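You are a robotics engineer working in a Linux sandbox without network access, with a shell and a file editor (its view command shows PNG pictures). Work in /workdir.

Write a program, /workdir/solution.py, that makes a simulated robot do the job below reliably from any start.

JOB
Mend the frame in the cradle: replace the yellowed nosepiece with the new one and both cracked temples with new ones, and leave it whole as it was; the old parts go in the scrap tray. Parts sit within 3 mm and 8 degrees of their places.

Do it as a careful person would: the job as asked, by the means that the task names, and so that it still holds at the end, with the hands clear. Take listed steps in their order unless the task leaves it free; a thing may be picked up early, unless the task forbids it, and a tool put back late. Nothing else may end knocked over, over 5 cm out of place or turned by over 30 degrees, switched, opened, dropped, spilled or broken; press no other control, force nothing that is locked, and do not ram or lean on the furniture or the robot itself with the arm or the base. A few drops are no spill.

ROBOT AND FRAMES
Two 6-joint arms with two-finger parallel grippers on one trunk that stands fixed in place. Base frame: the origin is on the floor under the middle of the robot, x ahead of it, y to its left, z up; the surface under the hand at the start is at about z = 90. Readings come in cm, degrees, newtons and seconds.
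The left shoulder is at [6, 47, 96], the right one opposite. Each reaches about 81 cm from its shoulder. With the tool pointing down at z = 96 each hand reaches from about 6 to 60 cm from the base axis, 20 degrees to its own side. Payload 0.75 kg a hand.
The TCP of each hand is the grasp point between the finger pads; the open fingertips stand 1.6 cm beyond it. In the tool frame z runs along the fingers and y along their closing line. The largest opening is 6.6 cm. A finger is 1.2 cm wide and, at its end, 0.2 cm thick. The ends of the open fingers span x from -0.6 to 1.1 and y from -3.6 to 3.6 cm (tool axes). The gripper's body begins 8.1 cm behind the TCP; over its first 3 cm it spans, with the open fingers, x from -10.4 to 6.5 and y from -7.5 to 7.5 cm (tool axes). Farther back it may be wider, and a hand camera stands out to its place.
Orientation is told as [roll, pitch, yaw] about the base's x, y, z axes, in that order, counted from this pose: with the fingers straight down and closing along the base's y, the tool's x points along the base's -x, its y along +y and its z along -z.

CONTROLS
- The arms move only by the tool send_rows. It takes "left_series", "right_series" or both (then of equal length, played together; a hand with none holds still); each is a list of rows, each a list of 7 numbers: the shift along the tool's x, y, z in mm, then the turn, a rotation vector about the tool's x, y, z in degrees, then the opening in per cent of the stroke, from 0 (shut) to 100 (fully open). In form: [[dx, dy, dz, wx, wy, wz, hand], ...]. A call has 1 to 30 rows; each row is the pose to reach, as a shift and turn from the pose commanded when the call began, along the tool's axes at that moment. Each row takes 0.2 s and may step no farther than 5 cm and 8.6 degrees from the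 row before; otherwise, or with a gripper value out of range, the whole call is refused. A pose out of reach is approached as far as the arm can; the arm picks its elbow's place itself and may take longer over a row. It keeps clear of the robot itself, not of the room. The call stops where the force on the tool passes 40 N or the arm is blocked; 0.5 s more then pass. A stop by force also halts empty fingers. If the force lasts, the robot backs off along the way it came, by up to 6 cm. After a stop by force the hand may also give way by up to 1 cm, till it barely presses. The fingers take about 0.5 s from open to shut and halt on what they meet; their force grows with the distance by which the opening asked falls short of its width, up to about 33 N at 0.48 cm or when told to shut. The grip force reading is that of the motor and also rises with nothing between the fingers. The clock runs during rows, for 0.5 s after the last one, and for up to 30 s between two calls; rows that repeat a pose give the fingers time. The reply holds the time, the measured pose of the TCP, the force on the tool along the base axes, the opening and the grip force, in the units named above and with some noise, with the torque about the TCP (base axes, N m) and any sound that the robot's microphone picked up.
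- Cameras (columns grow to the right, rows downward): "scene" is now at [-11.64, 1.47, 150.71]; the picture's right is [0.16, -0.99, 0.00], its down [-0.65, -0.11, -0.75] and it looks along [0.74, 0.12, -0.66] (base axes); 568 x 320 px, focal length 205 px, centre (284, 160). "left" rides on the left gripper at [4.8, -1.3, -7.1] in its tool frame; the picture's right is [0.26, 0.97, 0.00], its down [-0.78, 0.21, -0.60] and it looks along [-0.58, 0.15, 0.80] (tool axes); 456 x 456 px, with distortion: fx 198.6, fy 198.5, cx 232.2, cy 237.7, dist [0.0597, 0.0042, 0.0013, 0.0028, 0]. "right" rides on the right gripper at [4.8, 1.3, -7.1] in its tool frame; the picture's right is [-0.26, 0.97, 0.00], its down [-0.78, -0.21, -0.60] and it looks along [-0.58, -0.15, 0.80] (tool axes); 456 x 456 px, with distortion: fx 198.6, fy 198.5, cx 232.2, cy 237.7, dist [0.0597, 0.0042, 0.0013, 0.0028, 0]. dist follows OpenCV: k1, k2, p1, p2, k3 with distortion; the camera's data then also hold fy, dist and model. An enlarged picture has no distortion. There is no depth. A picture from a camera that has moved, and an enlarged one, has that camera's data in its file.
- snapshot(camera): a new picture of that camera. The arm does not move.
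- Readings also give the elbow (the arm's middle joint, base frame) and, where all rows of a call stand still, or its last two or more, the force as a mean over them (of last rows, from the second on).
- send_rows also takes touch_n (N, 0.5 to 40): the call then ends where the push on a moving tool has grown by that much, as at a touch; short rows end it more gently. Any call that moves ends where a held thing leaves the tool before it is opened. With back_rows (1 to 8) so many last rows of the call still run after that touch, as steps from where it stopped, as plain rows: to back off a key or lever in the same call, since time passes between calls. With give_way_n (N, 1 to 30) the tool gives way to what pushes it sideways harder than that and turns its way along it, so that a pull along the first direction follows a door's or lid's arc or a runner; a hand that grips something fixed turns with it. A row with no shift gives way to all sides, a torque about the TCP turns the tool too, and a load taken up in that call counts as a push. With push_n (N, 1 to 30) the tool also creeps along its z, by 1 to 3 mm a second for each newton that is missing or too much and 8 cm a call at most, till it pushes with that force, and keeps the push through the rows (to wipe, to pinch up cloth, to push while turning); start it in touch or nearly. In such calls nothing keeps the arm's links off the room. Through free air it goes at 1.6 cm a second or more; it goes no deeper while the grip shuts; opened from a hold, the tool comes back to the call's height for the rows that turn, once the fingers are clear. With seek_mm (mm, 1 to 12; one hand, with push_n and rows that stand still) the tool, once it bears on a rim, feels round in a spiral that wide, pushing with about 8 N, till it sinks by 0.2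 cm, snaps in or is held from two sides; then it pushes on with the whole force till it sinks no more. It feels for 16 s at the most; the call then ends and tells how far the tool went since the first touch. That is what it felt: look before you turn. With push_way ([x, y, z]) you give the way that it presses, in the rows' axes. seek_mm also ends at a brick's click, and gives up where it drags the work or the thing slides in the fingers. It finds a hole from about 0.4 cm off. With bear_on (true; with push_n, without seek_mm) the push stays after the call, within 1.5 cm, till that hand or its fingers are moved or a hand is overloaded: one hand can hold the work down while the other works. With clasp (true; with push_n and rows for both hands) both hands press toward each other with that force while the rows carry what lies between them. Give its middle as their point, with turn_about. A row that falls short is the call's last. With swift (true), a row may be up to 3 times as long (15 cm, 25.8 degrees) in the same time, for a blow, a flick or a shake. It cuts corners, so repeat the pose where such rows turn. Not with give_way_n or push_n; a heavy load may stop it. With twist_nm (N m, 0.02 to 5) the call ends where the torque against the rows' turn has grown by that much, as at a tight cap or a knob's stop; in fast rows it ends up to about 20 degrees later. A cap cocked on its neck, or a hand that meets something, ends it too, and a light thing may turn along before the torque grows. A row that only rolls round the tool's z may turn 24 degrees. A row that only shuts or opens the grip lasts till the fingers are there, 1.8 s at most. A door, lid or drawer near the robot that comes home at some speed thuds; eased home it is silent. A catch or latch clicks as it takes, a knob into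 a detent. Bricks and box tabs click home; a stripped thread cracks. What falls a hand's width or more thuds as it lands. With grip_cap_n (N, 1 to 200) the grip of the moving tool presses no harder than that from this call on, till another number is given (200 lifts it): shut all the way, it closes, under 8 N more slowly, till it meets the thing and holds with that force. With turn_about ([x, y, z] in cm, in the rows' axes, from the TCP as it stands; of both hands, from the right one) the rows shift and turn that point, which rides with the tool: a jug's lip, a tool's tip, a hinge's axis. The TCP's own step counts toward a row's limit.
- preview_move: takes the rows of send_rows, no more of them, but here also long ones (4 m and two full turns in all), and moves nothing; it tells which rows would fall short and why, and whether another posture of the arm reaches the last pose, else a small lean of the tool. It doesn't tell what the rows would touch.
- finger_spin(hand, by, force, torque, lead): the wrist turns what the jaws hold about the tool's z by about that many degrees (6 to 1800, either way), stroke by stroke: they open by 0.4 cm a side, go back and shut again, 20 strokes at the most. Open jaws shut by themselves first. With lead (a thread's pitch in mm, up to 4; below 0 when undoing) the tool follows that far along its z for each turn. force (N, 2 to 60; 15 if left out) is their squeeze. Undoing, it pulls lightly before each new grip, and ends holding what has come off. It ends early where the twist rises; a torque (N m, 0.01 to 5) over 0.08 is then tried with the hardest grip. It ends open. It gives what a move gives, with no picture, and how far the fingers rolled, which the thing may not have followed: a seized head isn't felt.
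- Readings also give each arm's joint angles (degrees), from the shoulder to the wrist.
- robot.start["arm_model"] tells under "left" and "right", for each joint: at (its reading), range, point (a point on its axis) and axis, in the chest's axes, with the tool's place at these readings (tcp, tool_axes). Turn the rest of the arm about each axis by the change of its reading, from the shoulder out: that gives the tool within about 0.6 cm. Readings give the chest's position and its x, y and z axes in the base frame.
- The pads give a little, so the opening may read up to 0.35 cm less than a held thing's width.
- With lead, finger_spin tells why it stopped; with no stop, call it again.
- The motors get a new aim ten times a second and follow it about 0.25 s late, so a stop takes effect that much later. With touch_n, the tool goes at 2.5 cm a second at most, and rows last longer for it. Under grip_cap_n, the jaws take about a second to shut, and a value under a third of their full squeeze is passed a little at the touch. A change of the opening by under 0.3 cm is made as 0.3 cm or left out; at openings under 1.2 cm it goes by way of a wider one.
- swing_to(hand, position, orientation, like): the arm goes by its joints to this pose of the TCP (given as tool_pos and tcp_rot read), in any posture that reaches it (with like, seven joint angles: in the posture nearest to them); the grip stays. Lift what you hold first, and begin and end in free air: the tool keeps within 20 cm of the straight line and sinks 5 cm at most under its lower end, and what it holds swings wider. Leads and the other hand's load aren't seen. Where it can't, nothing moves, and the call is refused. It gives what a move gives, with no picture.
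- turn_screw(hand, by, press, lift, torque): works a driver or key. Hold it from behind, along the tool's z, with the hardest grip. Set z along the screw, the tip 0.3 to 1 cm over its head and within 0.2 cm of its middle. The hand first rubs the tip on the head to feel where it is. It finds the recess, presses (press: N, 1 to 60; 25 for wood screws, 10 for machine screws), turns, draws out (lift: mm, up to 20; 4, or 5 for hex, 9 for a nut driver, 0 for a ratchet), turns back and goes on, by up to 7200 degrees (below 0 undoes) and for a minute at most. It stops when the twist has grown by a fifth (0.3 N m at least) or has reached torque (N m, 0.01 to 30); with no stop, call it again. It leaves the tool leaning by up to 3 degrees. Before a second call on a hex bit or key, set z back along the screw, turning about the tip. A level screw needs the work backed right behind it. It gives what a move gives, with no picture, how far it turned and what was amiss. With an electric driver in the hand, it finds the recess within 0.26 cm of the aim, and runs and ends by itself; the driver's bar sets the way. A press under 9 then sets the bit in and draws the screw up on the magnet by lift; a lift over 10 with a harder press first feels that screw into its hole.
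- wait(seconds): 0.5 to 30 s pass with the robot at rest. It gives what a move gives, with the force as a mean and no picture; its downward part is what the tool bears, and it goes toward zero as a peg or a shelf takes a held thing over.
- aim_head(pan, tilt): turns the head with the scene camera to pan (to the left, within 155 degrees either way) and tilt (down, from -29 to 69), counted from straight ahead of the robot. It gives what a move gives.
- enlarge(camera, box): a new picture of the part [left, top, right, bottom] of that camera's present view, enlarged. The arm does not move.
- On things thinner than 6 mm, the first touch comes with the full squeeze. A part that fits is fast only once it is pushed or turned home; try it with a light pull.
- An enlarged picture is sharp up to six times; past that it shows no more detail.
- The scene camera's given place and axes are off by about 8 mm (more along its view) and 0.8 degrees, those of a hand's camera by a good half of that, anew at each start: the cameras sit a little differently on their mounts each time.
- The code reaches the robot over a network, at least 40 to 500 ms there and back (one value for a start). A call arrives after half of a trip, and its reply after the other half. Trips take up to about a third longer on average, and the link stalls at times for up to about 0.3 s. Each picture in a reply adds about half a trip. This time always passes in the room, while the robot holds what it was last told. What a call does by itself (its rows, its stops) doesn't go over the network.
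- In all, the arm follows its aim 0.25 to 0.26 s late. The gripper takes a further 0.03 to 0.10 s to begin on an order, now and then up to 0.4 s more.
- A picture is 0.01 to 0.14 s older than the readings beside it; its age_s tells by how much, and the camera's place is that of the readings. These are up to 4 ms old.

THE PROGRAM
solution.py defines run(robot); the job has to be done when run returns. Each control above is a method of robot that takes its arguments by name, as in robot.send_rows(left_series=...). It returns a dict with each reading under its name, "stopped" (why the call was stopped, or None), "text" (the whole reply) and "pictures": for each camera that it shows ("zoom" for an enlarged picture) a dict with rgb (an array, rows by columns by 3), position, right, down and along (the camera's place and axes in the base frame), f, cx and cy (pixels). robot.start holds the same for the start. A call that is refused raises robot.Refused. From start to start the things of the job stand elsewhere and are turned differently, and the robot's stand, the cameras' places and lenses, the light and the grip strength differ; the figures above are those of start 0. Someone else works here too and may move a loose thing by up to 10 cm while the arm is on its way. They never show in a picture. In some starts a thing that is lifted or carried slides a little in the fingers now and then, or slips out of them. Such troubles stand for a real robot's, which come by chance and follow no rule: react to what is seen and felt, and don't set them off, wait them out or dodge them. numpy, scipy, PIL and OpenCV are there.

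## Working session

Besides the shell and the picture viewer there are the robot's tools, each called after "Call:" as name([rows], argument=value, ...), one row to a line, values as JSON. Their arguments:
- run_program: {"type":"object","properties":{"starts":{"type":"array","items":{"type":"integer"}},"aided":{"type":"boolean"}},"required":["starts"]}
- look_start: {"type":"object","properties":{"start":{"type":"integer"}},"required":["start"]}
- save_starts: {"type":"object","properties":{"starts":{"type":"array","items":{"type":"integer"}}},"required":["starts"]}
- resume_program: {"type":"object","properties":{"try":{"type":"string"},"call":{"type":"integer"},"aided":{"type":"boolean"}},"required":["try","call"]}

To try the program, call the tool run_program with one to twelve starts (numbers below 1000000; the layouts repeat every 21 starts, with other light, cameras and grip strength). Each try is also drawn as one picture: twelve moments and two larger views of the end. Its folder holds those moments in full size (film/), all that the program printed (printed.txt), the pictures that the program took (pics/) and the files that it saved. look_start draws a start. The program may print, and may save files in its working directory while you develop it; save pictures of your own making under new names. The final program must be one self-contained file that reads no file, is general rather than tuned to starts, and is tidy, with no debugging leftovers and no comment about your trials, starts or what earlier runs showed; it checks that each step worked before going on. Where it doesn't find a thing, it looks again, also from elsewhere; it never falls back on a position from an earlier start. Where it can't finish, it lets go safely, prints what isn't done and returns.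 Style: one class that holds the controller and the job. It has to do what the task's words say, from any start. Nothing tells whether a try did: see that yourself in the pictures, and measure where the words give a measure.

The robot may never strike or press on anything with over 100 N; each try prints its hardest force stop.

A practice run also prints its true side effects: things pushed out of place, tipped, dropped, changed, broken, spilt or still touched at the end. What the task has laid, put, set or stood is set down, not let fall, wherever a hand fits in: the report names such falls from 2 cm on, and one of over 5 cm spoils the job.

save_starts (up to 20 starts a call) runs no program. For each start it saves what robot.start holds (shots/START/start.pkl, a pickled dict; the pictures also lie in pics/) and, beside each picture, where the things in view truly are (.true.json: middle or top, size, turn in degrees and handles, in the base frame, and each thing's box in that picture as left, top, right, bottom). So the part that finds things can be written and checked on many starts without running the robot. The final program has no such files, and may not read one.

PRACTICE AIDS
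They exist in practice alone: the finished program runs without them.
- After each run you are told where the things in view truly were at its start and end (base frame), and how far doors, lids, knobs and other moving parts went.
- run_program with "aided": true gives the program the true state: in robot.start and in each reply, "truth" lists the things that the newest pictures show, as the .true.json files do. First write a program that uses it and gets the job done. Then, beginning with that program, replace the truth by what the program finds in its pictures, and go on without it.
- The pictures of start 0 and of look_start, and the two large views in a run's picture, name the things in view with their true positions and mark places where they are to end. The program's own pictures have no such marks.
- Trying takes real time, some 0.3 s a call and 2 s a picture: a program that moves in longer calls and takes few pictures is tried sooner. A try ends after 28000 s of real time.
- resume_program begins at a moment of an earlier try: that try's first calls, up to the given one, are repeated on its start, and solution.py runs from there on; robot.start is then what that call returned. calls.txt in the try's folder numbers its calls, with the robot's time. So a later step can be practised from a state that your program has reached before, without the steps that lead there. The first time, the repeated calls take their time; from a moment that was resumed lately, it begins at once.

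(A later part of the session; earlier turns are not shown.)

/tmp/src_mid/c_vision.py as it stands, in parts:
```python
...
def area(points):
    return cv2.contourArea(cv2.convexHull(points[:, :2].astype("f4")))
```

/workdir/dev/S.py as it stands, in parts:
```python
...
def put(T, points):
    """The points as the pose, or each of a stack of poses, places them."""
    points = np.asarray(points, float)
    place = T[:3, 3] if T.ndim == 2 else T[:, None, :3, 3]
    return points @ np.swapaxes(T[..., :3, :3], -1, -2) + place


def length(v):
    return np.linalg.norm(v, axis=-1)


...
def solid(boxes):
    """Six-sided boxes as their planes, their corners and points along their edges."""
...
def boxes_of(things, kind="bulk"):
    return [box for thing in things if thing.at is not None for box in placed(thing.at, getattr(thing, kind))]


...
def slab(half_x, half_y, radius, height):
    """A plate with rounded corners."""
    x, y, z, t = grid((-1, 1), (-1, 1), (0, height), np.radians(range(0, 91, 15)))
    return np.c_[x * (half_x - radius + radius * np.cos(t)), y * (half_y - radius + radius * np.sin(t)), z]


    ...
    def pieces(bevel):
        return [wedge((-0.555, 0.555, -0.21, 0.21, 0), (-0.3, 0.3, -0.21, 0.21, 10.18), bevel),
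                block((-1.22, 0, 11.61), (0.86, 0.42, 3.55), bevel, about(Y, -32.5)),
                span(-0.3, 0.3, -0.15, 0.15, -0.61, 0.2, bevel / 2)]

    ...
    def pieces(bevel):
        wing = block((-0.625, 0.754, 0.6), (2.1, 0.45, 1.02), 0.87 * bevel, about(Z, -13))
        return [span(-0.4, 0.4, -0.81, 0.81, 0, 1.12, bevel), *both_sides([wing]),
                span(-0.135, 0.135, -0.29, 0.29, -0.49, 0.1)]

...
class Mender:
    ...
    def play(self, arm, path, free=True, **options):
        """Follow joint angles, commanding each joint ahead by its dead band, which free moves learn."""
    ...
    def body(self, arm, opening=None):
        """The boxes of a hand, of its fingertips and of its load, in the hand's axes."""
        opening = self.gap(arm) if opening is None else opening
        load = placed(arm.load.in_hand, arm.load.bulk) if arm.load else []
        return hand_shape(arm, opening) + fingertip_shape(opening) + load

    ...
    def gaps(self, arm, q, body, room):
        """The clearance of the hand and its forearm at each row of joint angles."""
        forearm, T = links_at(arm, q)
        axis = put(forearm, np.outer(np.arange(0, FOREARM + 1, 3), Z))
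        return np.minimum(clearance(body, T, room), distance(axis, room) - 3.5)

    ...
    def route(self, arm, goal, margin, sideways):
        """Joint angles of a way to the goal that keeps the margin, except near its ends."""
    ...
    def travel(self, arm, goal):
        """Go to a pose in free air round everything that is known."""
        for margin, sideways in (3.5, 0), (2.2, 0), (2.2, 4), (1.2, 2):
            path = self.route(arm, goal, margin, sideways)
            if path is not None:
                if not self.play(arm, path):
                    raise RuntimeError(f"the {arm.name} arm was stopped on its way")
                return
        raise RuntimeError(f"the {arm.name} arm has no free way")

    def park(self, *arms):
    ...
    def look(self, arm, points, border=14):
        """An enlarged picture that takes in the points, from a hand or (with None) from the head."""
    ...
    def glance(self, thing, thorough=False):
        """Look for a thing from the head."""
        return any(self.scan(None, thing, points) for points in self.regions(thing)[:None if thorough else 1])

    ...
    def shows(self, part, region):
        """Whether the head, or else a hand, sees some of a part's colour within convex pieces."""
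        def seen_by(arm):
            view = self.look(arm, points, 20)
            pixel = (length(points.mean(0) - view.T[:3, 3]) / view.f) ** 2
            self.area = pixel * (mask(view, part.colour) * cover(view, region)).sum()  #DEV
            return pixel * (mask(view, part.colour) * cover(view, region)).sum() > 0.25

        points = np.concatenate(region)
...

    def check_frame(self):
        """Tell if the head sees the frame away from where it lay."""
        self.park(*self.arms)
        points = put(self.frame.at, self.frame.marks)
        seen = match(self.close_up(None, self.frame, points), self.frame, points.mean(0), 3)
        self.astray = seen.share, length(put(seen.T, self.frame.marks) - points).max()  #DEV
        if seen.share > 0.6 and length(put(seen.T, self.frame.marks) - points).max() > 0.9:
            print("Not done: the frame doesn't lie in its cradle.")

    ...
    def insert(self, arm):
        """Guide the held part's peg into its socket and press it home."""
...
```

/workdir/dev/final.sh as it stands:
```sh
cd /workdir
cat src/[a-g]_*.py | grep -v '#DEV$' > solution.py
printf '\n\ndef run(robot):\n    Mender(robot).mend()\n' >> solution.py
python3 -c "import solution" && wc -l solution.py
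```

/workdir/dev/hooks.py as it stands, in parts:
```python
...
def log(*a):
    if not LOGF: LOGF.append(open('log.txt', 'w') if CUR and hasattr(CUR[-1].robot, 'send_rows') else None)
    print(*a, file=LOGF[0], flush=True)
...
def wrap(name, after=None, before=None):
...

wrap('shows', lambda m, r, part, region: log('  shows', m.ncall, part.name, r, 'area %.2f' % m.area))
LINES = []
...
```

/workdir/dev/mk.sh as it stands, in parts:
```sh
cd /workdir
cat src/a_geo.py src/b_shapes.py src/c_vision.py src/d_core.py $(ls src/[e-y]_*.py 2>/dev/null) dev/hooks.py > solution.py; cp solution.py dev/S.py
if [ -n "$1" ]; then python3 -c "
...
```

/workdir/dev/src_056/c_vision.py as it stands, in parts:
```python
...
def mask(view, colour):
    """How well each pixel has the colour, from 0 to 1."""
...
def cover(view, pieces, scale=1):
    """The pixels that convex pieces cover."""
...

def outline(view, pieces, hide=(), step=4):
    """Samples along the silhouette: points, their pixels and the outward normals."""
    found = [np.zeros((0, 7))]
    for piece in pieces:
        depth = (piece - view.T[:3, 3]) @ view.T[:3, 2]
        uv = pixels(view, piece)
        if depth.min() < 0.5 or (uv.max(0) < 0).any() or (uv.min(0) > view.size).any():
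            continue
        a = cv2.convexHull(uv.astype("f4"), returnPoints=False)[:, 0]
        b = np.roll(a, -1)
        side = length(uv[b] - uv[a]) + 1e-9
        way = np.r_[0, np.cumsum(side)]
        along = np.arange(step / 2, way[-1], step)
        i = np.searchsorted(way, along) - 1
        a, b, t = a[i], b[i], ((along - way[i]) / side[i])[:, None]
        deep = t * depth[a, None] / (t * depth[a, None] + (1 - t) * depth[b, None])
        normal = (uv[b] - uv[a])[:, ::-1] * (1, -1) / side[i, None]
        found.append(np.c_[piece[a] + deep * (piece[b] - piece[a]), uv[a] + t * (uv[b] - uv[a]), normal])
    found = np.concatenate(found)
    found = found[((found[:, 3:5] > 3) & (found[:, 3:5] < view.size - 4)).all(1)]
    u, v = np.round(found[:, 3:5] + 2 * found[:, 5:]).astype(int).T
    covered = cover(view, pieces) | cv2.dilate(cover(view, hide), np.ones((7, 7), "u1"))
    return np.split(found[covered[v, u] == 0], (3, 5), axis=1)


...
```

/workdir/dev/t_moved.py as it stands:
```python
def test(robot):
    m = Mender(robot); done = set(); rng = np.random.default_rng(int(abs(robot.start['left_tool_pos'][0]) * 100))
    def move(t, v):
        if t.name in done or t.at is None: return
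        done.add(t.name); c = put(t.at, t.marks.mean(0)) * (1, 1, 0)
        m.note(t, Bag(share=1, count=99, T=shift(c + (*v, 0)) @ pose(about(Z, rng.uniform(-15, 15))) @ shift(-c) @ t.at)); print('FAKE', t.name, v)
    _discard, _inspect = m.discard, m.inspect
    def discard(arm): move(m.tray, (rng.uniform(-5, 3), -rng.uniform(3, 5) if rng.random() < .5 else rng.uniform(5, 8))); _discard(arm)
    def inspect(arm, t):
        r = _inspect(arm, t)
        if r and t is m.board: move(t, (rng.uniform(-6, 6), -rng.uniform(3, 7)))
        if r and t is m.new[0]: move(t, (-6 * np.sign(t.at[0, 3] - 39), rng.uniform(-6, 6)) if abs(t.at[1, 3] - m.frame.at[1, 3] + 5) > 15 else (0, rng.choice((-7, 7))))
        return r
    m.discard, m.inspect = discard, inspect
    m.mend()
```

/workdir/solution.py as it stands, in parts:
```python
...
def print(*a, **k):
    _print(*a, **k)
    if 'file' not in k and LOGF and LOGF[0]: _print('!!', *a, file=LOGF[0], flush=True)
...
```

```bash
cd /workdir && python3 - <<'E'
import sys; sys.path.insert(0,'dev'); from ed import *
sub(C, '''def outline(view, pieces, hide=(), step=4):''', '''def area(view, colour, pieces):
    """How many square centimetres of a colour show within convex pieces."""
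    pixel = (length(np.concatenate(pieces).mean(0) - view.T[:3, 3]) / view.f) ** 2
    return pixel * (mask(view, colour) * cover(view, pieces)).sum()


def outline(view, pieces, hide=(), step=4):''')
sub(Ee, '''        def seen_by(arm):
            view = self.look(arm, points, 20)
            pixel = (length(points.mean(0) - view.T[:3, 3]) / view.f) ** 2
            self.area = pixel * (mask(view, part.colour) * cover(view, region)).sum()  #DEV
            return pixel * (mask(view, part.colour) * cover(view, region)).sum() > 0.25
''', '''        def seen_by(arm):
            return area(self.look(arm, points, 20), part.colour, region) > 0.25
''')
sub(Ee, '''    def check_frame(self):''', '''    def watch_board(self):
        """Find the spares board anew if the head sees its colour beside the place where it stood."""
        board, stood = self.board, put(self.board.at, self.board.marks)
        place, around = (put(board.at, slab(7 + more, 5 + more, more, 0.8)) for more in (1.5, 10))
        view = self.look(None, around, 0)
        self.stray = area(view, board.colour, [around]) - area(view, board.colour, [place]), area(view, board.colour, [place])  #DEV
        if area(view, board.colour, [around]) > area(view, board.colour, [place]) + 5:
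            if self.glance(board, thorough=True) and length(put(board.at, board.marks) - stood).max() > 1.5:
                raise RuntimeError("the spares board has been moved")

    def check_frame(self):''')
sub(D, '''        """Go to a pose in free air round everything that is known."""
        for margin, sideways in (3.5, 0), (2.2, 0), (2.2, 4), (1.2, 2):
            path = self.route(arm, goal, margin, sideways)
            if path is not None:
                if not self.play(arm, path):
                    raise RuntimeError(f"the {arm.name} arm was stopped on its way")
                return
        raise RuntimeError(f"the {arm.name} arm has no free way")
''', '''        """Go to a pose in free air round everything that is known; near the tall spares, with looks on the way."""
        for margin, sideways in (3.5, 0), (2.2, 0), (2.2, 4), (1.2, 2):
            path = self.route(arm, goal, margin, sideways)
            if path is not None:
                break
        else:
            raise RuntimeError(f"the {arm.name} arm has no free way")
        spares, stops = boxes_of([self.board] + [part for part in self.new if part.place == "board"]), []
        if spares and self.board.at is not None:
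            stops = np.flatnonzero(self.gaps(arm, path, solid(self.body(arm)), solid(spares)) < 9)[::4]
        for looks_first, leg in enumerate(np.split(path, stops)):
            if looks_first:
                self.watch_board()
            if len(leg) and not self.play(arm, leg):
                raise RuntimeError(f"the {arm.name} arm was stopped on its way")
''')
sub(D, '''        if spares and self.board.at is not None:''', '''        if self.board.at is not None:''')
h=open('dev/hooks.py').read()
h=h.replace("""log('  shows', m.ncall, part.name, r, 'area %.2f' % m.area))""","""log('  shows', m.ncall, part.name, r))
wrap('watch_board', lambda m, r: log('  watch', m.ncall, '%.1f %.1f' % m.stray))""")
open('dev/hooks.py','w').write(h)
E
sed -n 165,305p src/c_vision.py; bash dev/mk.sh < dev/t_moved.py; python3 -c "import solution"
```

```text
    border = int(reach * scale) + 1
    field = (mask(view, colour) - 0.25) * (1 - cover(view, view.hide))
    field = cv2.resize(field, tuple(np.round(view.size * scale).astype(int)), interpolation=cv2.INTER_AREA)
    field = np.pad(field, border)
    eye, found = view.T[:3, 3], []
    for T in trials:
        stencil = cover(view, placed(T, pieces), scale).astype("f4")
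        _, score, _, at = cv2.minMaxLoc(cv2.matchTemplate(field, stencil, cv2.TM_CCORR))
        uv = np.clip(pixels(view, put(T, np.concatenate(pieces).mean(0))), 0, view.size)
        swing = turn(np.degrees(np.cross(rays(view, uv), rays(view, uv + (np.array(at) - border) / scale))))
        found.append((score / np.sqrt(stencil.sum() + 1), shift(eye) @ pose(swing) @ shift(-eye) @ T))
    return [T for _, T in sorted(found, key=lambda item: -item[0])]


def near_and_far(view, T, middle, rolls=(-6, -3, 0, 3, 6), scales=(0.9, 0.95, 1, 1.05, 1.1)):
    """Trial poses that are rolled about, and moved along, the line of sight."""
    eye = view.T[:3, 3]
    return [shift(eye + (middle - eye) * far) @ pose(about((middle - eye) / length(middle - eye), roll))
            @ shift(-middle) @ T for roll, far in product(rolls, scales)]


def lying(thing, rest, yaw, point):
    """The pose of a thing that rests on the bench with its middle over the point."""
    T = pose(about(Z, yaw)) @ rest
    return shift(np.r_[(point - put(T, thing.marks.mean(0)))[:2], BENCH]) @ T


def grounded(view, thing, rest, T):
    """The resting pose that looks most like T."""
    middle, spin = thing.marks.mean(0), (T @ inv(rest))[:3, :3]
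    point = on_level(view, pixels(view, put(T, middle)), BENCH + put(rest, middle)[2])
    return lying(thing, rest, heading(spin[:2, 0] + spin[1::-1, 1] * (1, -1)), point)


def edge_colour(thing):
    """White is too like the bench to tell edges by."""
    return None if thing.colour == "white" else thing.colour


def worth(seen):
    return seen.share * min(seen.count, 40)


def refit(view, thing, rest, T, spread):
    """Fit a resting thing.  The head tells its distance badly, so there it is set back on the bench."""
    depth, tilt = 1 if view.from_head else 0.3, 10 if thing.level else 1
    twist = 0.05 if thing.place == "board" else 10 * spread
    seen = fit(thing.shape, T, [view], edge_colour(thing), (spread, spread, depth, tilt, tilt, twist))
    seen.rest, seen.T = rest, grounded(view, thing, rest, seen.T) if view.from_head else seen.T
    if not edge_colour(thing):      # the bench's grain makes faint edges anywhere
        seen.share = min(seen.share, 1.2 * seen.crispness)
    return seen


def nearby(view, thing, pieces):
    """The pose of a thing as known, and swung to where the pieces best cover its colour."""
    return [thing.at, *slide(pieces, [thing.at], view, thing.colour, view.f / 10)]


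def fit_in_holder(view, part):
    """Fit a temple on the board together with the holders, since a shank alone tells its distance badly."""
    holders = placed(inv(HOLDERS[part.seat]), HOLDER_SHAPES)
    whole = holders + [np.maximum(piece, (-9, -9, holders[0][:, 2].max())) for piece in part.shape[:2]]
    seen = max((fit(whole, T, [view], None, (0.7, 0.7, 0.5, 1.5, 1.5, 2), (24, 16, 10, 6, 4, 3), part.at)
                for T in nearby(view, part, part.shape[:2])), key=worth)
    view.hide += placed(seen.T, holders)
    return refit(view, part, part.rest, seen.T, 0.15) if seen.share > 0.65 else Bag(share=0, count=0)


def match(view, thing, point, reach):
    """The best fit of a thing that lies within reach of a point; once handled, it may rest in any way."""
    reach = reach * view.f / length(point - view.T[:3, 3])
    rests = shift(thing.level * Z) @ thing.rests[:None if thing.handled else 1]
    return max((refit(view, thing, rest, grounded(view, thing, rest, T), 1) for rest in rests
                for T in slide(thing.shape, [lying(thing, rest, yaw, point) for yaw in thing.yaws],
                               view, thing.colour, reach)[:5]), key=worth)


def miscoloured(part, T, views, seat):
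    """How much of a temple's end isn't blue where its shank would be, or is blue where its peg would be."""
    wrong, whole = 0, 1
    above_mouth = np.clip(put(inv(T), seat[:3, 3])[2], -part.peg, 0)
    ends = placed(T, [np.c_[piece[:, :2], np.clip(piece[:, 2], above_mouth, 1)] for piece in part.shape[::2]])
    for view in views:
        shank, peg = (cover(view, [end]) for end in ends)
        seen, blue = 1 - cover(view, view.hide), mask(view, part.colour)
        wrong += (seen * np.where(shank, 1 - blue, peg * blue)).sum()
        whole += (seen * (shank | peg)).sum()
    return wrong / whole


def fit_held(part, hand, views, seat):
    """Fit a part that the hand holds; it is where it was, unless it fits clearly better having slid.

    The pads keep a temple from twisting, which is better than its glossy faces would show.
    """
    was, spread = hand @ part.in_hand, (0.3, 0.3, 0.3, 3, 3, 2) if part.top else (0.3, 0.3, 0.08, 3, 3, 0.02)

    def measure(up, across, pivot, reaches):
        T = hand @ shift(FINGERTIP) @ pose(about(Y, pivot)) @ shift(-FINGERTIP) @ part.in_hand
        T = shift(up * T[:3, 2] + across * np.cross(T[:3, 2], hand[:3, 1])) @ T
        seen = fit(part.shape[:-1], T, views, edge_colour(part), spread, reaches, pivot=0 * Z)
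        seen = fit(part.shape, seen.T, views, None, spread, (5, 4, 3), prior=T, pivot=0 * Z)
        seen.wrong = 0 if part.top else miscoloured(part, seen.T, views, seat)
        sunk = max(seat[2, 3] - seen.T[2, 3] - 0.1, 0)
        seen.merit = seen.share - seen.wrong - sunk - 0.1 * length((seen.T - was)[:3, 3]) - 0.004 * abs(pivot)
        return seen

    fits = [measure(0, 0, 0, reaches) for reaches in ((12, 8, 5), (30, 20, 12, 8, 5))]
    if max(seen.merit for seen in fits) < 0.66:
        slides = product(np.arange(-0.8, 1.3, 0.4), (-0.35, 0, 0.35), (-14, 0, 14))
        fits += [measure(*slid, (24, 14, 8, 5)) for slid in slides]
    return max(fits, key=lambda seen: seen.merit * np.sqrt(seen.count / seen.share if seen.share else 0))


def unexplained(view, colour):
    """The mask of a colour without what the things known account for."""
    return mask(view, colour) * (1 - cv2.dilate(cover(view, view.hide), np.ones((5, 5), "u1")))


def blobs(view, colour, radius, region):
    """The points of a level region round which most of a colour shows, the likeliest first."""
    width = 0.4 * radius * view.f / length(region.mean(0) - view.T[:3, 3])
    found = unexplained(view, colour) * cover(view, [region])
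    mass = cv2.GaussianBlur(found, (0, 0), width) - 0.7 * cv2.GaussianBlur(found, (0, 0), 2 * width)
    while mass.max() > 0.004:
        uv = cv2.minMaxLoc(mass)[3]
        cv2.circle(mass, uv, int(3 * width), 0, -1)
        yield on_level(view, uv, region[0, 2] + 1)


def patches(view, colour):
    """The outlines, at the bench's level, of the sizeable patches of a colour; narrow black ones are shadows."""
    cm = view.f / length(on_level(view, view.size / 2, BENCH) - view.T[:3, 3])
    narrow = int(2.8 * cm) if colour == "black" else 1
    found = cv2.morphologyEx((unexplained(view, colour) > 0.5).astype("u1"), cv2.MORPH_CLOSE, np.ones((7, 7), "u1"))
    found = cv2.morphologyEx(found, cv2.MORPH_OPEN, np.ones((narrow | 1, narrow | 1), "u1"))
    outlines = [on_level(view, uv[:, 0], BENCH + 0.5)
                for uv in cv2.findContours(found, cv2.RETR_EXTERNAL, cv2.CHAIN_APPROX_SIMPLE)[0]]
    return [points for points in outlines if cv2.contourArea(cv2.convexHull(points[:, :2].astype("f4"))) > 5]
```

Call:
run_program(starts=[208,201,202,203])

```text
start 208: the program ran to its end; ended at 801 s after 625 calls; force stops 0; side effects: none; picture: runs/058_start208/film.png
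truly, at the start (base frame, cm): glasses front middle [40.0, 9.0, 91.8], turned -90.0 degrees; new nosepiece middle [49.5, 4.2, 90.6], turned 10.0 degrees; new temple middle [40.2, -10.1, 97.9], turned -98.0 degrees; new temple middle [39.6, -14.9, 97.9], turned -98.0 degrees; yellowed nosepiece middle [40.2, 9.0, 92.6], turned -90.0 degrees; cracked temple middle [39.9, 15.3, 98.9], turned -90.0 degrees; cracked temple middle [39.9, 2.6, 98.9], turned -90.0 degrees; scrap tray top [39.5, 27.5, 90.4], turned -90.0 degrees; scrap tray middle [39.5, 27.5, 91.7], turned -90.0 degrees; optical screwdriver middle [54.7, 27.4, 90.5], turned -84.0 degrees; spares board middle [36.4, -12.0, 91.7], turned -98.0 degrees; right bench top drawer middle [41.6, 8.0, 77.3], slid to -0.0 (shut 0.0, open 29.0); blue round glasses left temple middle [55.4, -4.5, 92.9], turned to 0.0 degrees (shut 85.0, open 0.0); nose pad pliers middle [64.7, 18.1, 90.5], turned 80.0 degrees; nose pad pliers arm middle [66.7, 17.4, 90.5], turned to -0.0 degrees (shut 0.0, open 25.0); black glasses case lid middle [57.0, 46.0, 94.6], turned to -0.0 degrees (shut 0.0, open 105.0)
truly, at the end (base frame, cm): glasses front middle [40.0, 9.0, 91.8], turned -89.0 degrees; new nosepiece middle [40.2, 9.1, 92.6], turned -91.0 degrees; new temple middle [39.7, 15.4, 98.9], turned -89.0 degrees; new temple middle [40.0, 2.7, 98.9], turned -90.0 degrees; yellowed nosepiece middle [40.1, 27.6, 91.3], turned 87.0 degrees; cracked temple middle [40.6, 27.4, 90.6], turned 96.0 degrees; cracked temple middle [40.0, 29.8, 90.9], turned -136.0 degrees; scrap tray top [40.3, 27.5, 90.4], turned -90.0 degrees; scrap tray middle [40.3, 27.5, 91.7], turned -90.0 degrees; spares board middle [36.3, -12.0, 91.7], turned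 -98.0 degrees; black glasses case lid middle [57.0, 46.0, 94.6], turned to -0.0 degrees (shut 0.0, open 105.0); optical screwdriver middle [54.7, 27.4, 90.5], turned -84.0 degrees; glasses case middle [57.0, 46.0, 91.4], turned -90.0 degrees
truly, parts that move: right bench top drawer slides from 0 (shut) to 290 (open) mm: -0 at the start, -0 to -0 on the way, -0 at the end; blue round glasses left temple turns from 85 (shut) to 0 (open) degrees: 0 at the start, 0 to 0 on the way, 0 at the end; nose pad pliers arm turns from 0 (shut) to 25 (open) degrees: -0 at the start, -0 to -0 on the way, -0 at the end; black glasses case lid turns from 0 (shut) to 105 (open) degrees: -0 at the start, -0 to -0 on the way, -0 at the end; right bench third drawer slides from 0 (shut) to 290 (open) mm: 0 at the start, 0 to 0 on the way, 0 at the end; blue round glasses right temple turns from 85 (shut) to 0 (open) degrees: 0 at the start, 0 to 0 on the way, 0 at the end; frame warmer mode dial turns from 0 (shut) to 100 (open) degrees: 0 at the start, 0 to 0 on the way, 0 at the end
FAKE scrap tray (-1.934653199883317, -3.7626598298678475)
FAKE new nosepiece (0, np.int64(7))
the new nosepiece isn't where it was seen
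FAKE spares board (-0.06543859852206424, -6.935904176287346)
the spares board has been moved

start 201: the program ran to its end; ended at 695 s after 555 calls; force stops 0; side effects: none; picture: runs/058_start201/film.png
truly, at the start (base frame, cm): glasses front middle [45.0, -6.0, 91.8], turned -90.0 degrees; new nosepiece middle [35.0, -13.7, 90.6], turned -80.0 degrees; new temple middle [45.6, -22.7, 97.9], turned -78.0 degrees; new temple middle [46.6, -27.4, 97.9], turned -78.0 degrees; cracked temple middle [44.9, 0.4, 98.9], turned -90.0 degrees; cracked temple middle [44.9, -12.3, 98.9], turned -90.0 degrees; scrap tray top [44.5, 12.5, 90.4], turned -90.0 degrees; scrap tray middle [44.5, 12.5, 91.7], turned -90.0 degrees; optical screwdriver middle [59.7, 12.4, 90.5], turned -84.0 degrees; spares board middle [42.6, -25.7, 91.7], turned -78.0 degrees; right bench top drawer middle [46.6, -7.0, 77.3], slid to -0.0 (shut 0.0, open 29.0)
truly, at the end (base frame, cm): glasses front middle [45.1, -5.9, 91.8], turned -90.0 degrees; new nosepiece middle [45.2, -5.9, 92.6], turned -90.0 degrees; new temple middle [44.9, 0.4, 98.9], turned -90.0 degrees; new temple middle [44.9, -12.3, 98.9], turned -90.0 degrees; cracked temple middle [44.5, 12.8, 90.6], turned 105.0 degrees; cracked temple middle [44.4, 12.7, 91.1], turned 179.0 degrees; scrap tray top [44.4, 12.2, 90.4], turned -90.0 degrees; spares board middle [42.6, -25.9, 91.7], turned -78.0 degrees; scrap tray middle [44.4, 12.2, 91.7], turned -90.0 degrees; black glasses case lid middle [62.0, 31.0, 94.6], turned to -0.0 degrees (shut 0.0, open 105.0); glasses middle [59.0, 52.4, 92.1], turned -84.0 degrees
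truly, parts that move: right bench top drawer slides from 0 (shut) to 290 (open) mm: -0 at the start, -0 to -0 on the way, -0 at the end; black glasses case lid turns from 0 (shut) to 105 (open) degrees: -0 at the start, -0 to -0 on the way, -0 at the end; frame warmer mode dial turns from 0 (shut) to 100 (open) degrees: 0 at the start, 0 to 0 on the way, 0 at the end; blue round glasses left temple turns from 85 (shut) to 0 (open) degrees: 0 at the start, 0 to 0 on the way, 0 at the end; right bench third drawer slides from 0 (shut) to 290 (open) mm: 0 at the start, 0 to 0 on the way, 0 at the end; nose pad pliers arm turns from 0 (shut) to 25 (open) degrees: -0 at the start, -0 to -0 on the way, -0 at the end; blue round glasses right temple turns from 85 (shut) to 0 (open) degrees: 0 at the start, 0 to 0 on the way, 0 at the end
FAKE scrap tray (-1.951332186256324, -4.9600595830566325)
FAKE new nosepiece (0, np.int64(-7))
FAKE spares board (4.588218665588537, -4.983970960484518)
the spares board has been moved

start 202: the program ran to its end; ended at 765 s after 535 calls; force stops 0; side effects: none; picture: runs/058_start202/film.png
truly, at the start (base frame, cm): glasses front middle [40.0, -1.0, 91.8], turned -90.0 degrees; new nosepiece middle [28.6, -4.8, 90.6], turned 22.0 degrees; new temple middle [44.5, -14.2, 97.9], turned -70.0 degrees; new temple middle [46.2, -18.7, 97.9], turned -70.0 degrees; cracked temple middle [39.9, 5.3, 98.9], turned -90.0 degrees; cracked temple middle [39.9, -7.4, 98.9], turned -90.0 degrees; scrap tray top [39.5, 17.5, 90.4], turned -90.0 degrees; scrap tray middle [39.5, 17.5, 91.7], turned -90.0 degrees; optical screwdriver middle [54.7, 17.4, 90.5], turned -84.0 degrees; spares board middle [42.0, -17.7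, 91.7], turned -70.0 degrees; right bench top drawer middle [41.6, -2.0, 77.3], slid to -0.0 (shut 0.0, open 29.0); black glasses case lid middle [57.0, 36.0, 94.6], turned to -0.0 degrees (shut 0.0, open 105.0); glasses case middle [57.0, 36.0, 91.4], turned -90.0 degrees; nose pad pliers middle [64.7, 8.1, 90.5], turned 80.0 degrees
truly, at the end (base frame, cm): glasses front middle [40.0, -1.1, 91.8], turned -89.0 degrees; new nosepiece middle [40.1, -1.1, 92.6], turned -89.0 degrees; new temple middle [39.8, 5.2, 98.9], turned -88.0 degrees; new temple middle [39.9, -7.4, 98.9], turned -89.0 degrees; yellowed nosepiece middle [39.6, 17.1, 91.6], turned 78.0 degrees; cracked temple middle [39.6, 17.4, 90.6], turned -111.0 degrees; cracked temple middle [39.1, 17.4, 91.0], turned -122.0 degrees; scrap tray top [39.4, 17.1, 90.4], turned -90.0 degrees; scrap tray middle [39.4, 17.1, 91.7], turned -90.0 degrees; spares board middle [42.0, -17.7, 91.7], turned -69.0 degrees; black glasses case lid middle [57.0, 36.0, 94.6], turned to -0.0 degrees (shut 0.0, open 105.0); glasses case middle [57.0, 36.0, 91.4], turned -90.0 degrees; glasses middle [54.0, 57.4, 92.1], turned -84.0 degrees; optical screwdriver middle [54.7, 17.4, 90.5], turned -84.0 degrees
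truly, parts that move: right bench top drawer slides from 0 (shut) to 290 (open) mm: -0 at the start, -0 to -0 on the way, -0 at the end; black glasses case lid turns from 0 (shut) to 105 (open) degrees: -0 at the start, -0 to -0 on the way, -0 at the end; blue round glasses left temple turns from 85 (shut) to 0 (open) degrees: 0 at the start, 0 to 0 on the way, 0 at the end; right bench third drawer slides from 0 (shut) to 290 (open) mm: 0 at the start, 0 to 0 on the way, 0 at the end; blue round glasses right temple turns from 85 (shut) to 0 (open) degrees: 0 at the start, 0 to 0 on the way, 0 at the end; nose pad pliers arm turns from 0 (shut) to 25 (open) degrees: -0 at the start, -0 to -0 on the way, -0 at the end; frame warmer mode dial turns from 0 (shut) to 100 (open) degrees: 0 at the start, 0 to 0 on the way, 0 at the end
FAKE scrap tray (2.249949076497045, 6.724884058838318)
FAKE new nosepiece (0, np.int64(7))
FAKE spares board (5.772527999703934, -5.306542778631872)
the spares board has been moved

start 203: the program ran to its end; ended at 629 s after 606 calls; force stops 0; side effects: none; picture: runs/058_start203/film.png
truly, at the start (base frame, cm): glasses front middle [40.0, 19.0, 91.8], turned -90.0 degrees; new nosepiece middle [29.4, -0.3, 90.6], turned -87.0 degrees; new temple middle [44.0, 5.0, 97.9], turned -76.0 degrees; new temple middle [45.1, 0.4, 97.9], turned -76.0 degrees; yellowed nosepiece middle [40.2, 19.0, 92.6], turned -90.0 degrees; cracked temple middle [39.9, 25.4, 98.9], turned -90.0 degrees; cracked temple middle [39.9, 12.7, 98.9], turned -90.0 degrees; scrap tray top [39.5, 37.5, 90.4], turned -90.0 degrees; scrap tray middle [39.5, 37.5, 91.7], turned -90.0 degrees; optical screwdriver middle [54.7, 37.4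, 90.5], turned -84.0 degrees; black glasses case lid middle [57.0, 56.0, 94.6], turned to -0.0 degrees (shut 0.0, open 105.0); glasses case middle [57.0, 56.0, 91.4], turned -90.0 degrees; nose pad pliers middle [64.7, 28.1, 90.5], turned 80.0 degrees; nose pad pliers arm middle [66.7, 27.4, 90.5], turned to -0.0 degrees (shut 0.0, open 25.0); right bench top drawer middle [41.6, 18.0, 77.3], slid to -0.0 (shut 0.0, open 29.0); frame warmer mode dial middle [73.8, 51.0, 95.8], turned to 0.0 degrees (shut 0.0, open 100.0)
truly, at the end (base frame, cm): glasses front middle [40.0, 19.0, 91.8], turned -90.0 degrees; new nosepiece middle [40.1, 18.9, 92.6], turned -90.0 degrees; new temple middle [39.9, 25.3, 98.9], turned -89.0 degrees; new temple middle [39.8, 12.6, 98.9], turned -90.0 degrees; yellowed nosepiece middle [39.4, 37.0, 91.2], turned -96.0 degrees; cracked temple middle [39.1, 38.1, 90.6], turned -104.0 degrees; cracked temple middle [39.5, 40.1, 91.0], turned -107.0 degrees; scrap tray top [39.6, 37.5, 90.4], turned -90.0 degrees; scrap tray middle [39.6, 37.5, 91.7], turned -90.0 degrees; optical screwdriver middle [54.7, 37.4, 90.5], turned -84.0 degrees; black glasses case lid middle [57.0, 56.0, 94.6], turned to -0.0 degrees (shut 0.0, open 105.0)
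truly, parts that move: black glasses case lid turns from 0 (shut) to 105 (open) degrees: -0 at the start, -0 to -0 on the way, -0 at the end; nose pad pliers arm turns from 0 (shut) to 25 (open) degrees: -0 at the start, -0 to -0 on the way, -0 at the end; right bench top drawer slides from 0 (shut) to 290 (open) mm: -0 at the start, -0 to -0 on the way, -0 at the end; frame warmer mode dial turns from 0 (shut) to 100 (open) degrees: 0 at the start, 0 to 0 on the way, 0 at the end; blue round glasses left temple turns from 85 (shut) to 0 (open) degrees: 0 at the start, 0 to 0 on the way, 0 at the end; right bench third drawer slides from 0 (shut) to 290 (open) mm: 0 at the start, 0 to 0 on the way, 0 at the end; blue round glasses right temple turns from 85 (shut) to 0 (open) degrees: 0 at the start, 0 to 0 on the way, 0 at the end
FAKE scrap tray (-3.0426821169956177, 5.4999684137192455)
FAKE new nosepiece (0, np.int64(-7))
FAKE spares board (-3.2965943117982284, -5.840813930124772)
the spares board has been moved
```

```bash
cd /workdir && for d in runs/058_*; do python3 - $d <<'E'
import sys,re,numpy as np
t=open(sys.argv[1]+'/log.txt').read()
s=np.array([(float(a),float(b)) for a,b in re.findall(r'watch \d+ (\S+) (\S+)',t)])
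print(sys.argv[1],len(s),'stray max',np.sort(s[:,0])[-5:],'seen min/median',s[:,1].min(),np.median(s[:,1]),'hidden share',(s[:,1]<15).mean().round(2))
E
done; python3 dev/rep.py 58; cp -r src dev/src_058; bash dev/final.sh; grep -n -i -E "DEV|debug|start [0-9]|traceback|pickle|open\(|truth|trial|earlier" solution.py; awk 'length>120' solution.py | wc -l
```

```text
runs/058_start201 90 stray max [0. 0. 0. 0. 0.] seen min/median 5.8 107.35 hidden share 0.07
runs/058_start202 92 stray max [-0. -0. -0. -0. -0.] seen min/median 1.3 96.85 hidden share 0.04
runs/058_start203 123 stray max [0.  0.  0.  0.1 0.2] seen min/median 0.6 96.3 hidden share 0.1
runs/058_start208 124 stray max [0.  0.  0.  0.1 0.8] seen min/median 7.7 110.6 hidden share 0.02
1835 solution.py
570:def slide(pieces, trials, view, colour, reach):
571:    """Rough search: each trial pose swung about the camera to cover the colour; the best first."""
578:    for T in trials:
588:    """Trial poses that are rolled about, and moved along, the line of sight."""
1051:        trials = near_and_far(view, np.eye(4), FINGERTIP, (0,), np.arange(0.8, 1.21, 0.025))
1052:        rough = slide(shape, trials, view, "black", view.f / 5)[0]
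0Traceback (most recent call last):
  File "/workdir/dev/rep.py", line 27, in <module>
    if w[0]=='shows' and float(w[-1])<1: out.append('a'+w[-1])
                         ~~~~~^^^^^^^
ValueError: could not convert string to float: 'True'
```

```bash
cd /workdir && python3 - <<'E'
import sys; sys.path.insert(0,'dev'); from ed import *
sub(D, '''        for looks_first, leg in enumerate(np.split(path, stops)):
            if looks_first:
''', '''        for number, leg in enumerate(np.split(path, stops)):
            if number > 0:
''')
r=open('dev/rep.py').read().replace("if w[0]=='shows' and float(w[-1])<1: out.append('a'+w[-1])","if w[0]=='shows' and w[-1]=='False': out.append('notshown')")
open('dev/rep.py','w').write(r)
E
bash dev/final.sh; cp solution.py dev/final_059.py; python3 - <<'E'
import ast,re
s=open('/workdir/solution.py').read(); t=ast.parse(s)
names=[n.name for n in ast.walk(t) if isinstance(n,ast.FunctionDef)]
names+=[x.id for n in t.body if isinstance(n,ast.Assign) for g in n.targets for x in ast.walk(g) if isinstance(x,ast.Name)]
names+=[a.asname or a.name for n in t.body if isinstance(n,(ast.Import,ast.ImportFrom)) for a in n.names]
print('unused:',[n for n in names if len(re.findall(r'\b%s\b'%n,s))<2])
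print('classes:',[n.name for n in t.body if isinstance(n,ast.ClassDef)])
E
tail -8 solution.py
```

```text
1835 solution.py
unused: ['run', '__init__']
classes: ['Mender']
        for part in others(self.old, done):
            print(f"Not done: the {part.name} isn't in the scrap tray.")
        for part in others(self.new, done):
            print(f"Not done: the {part.name} isn't fitted.")


def run(robot):
    Mender(robot).mend()
```

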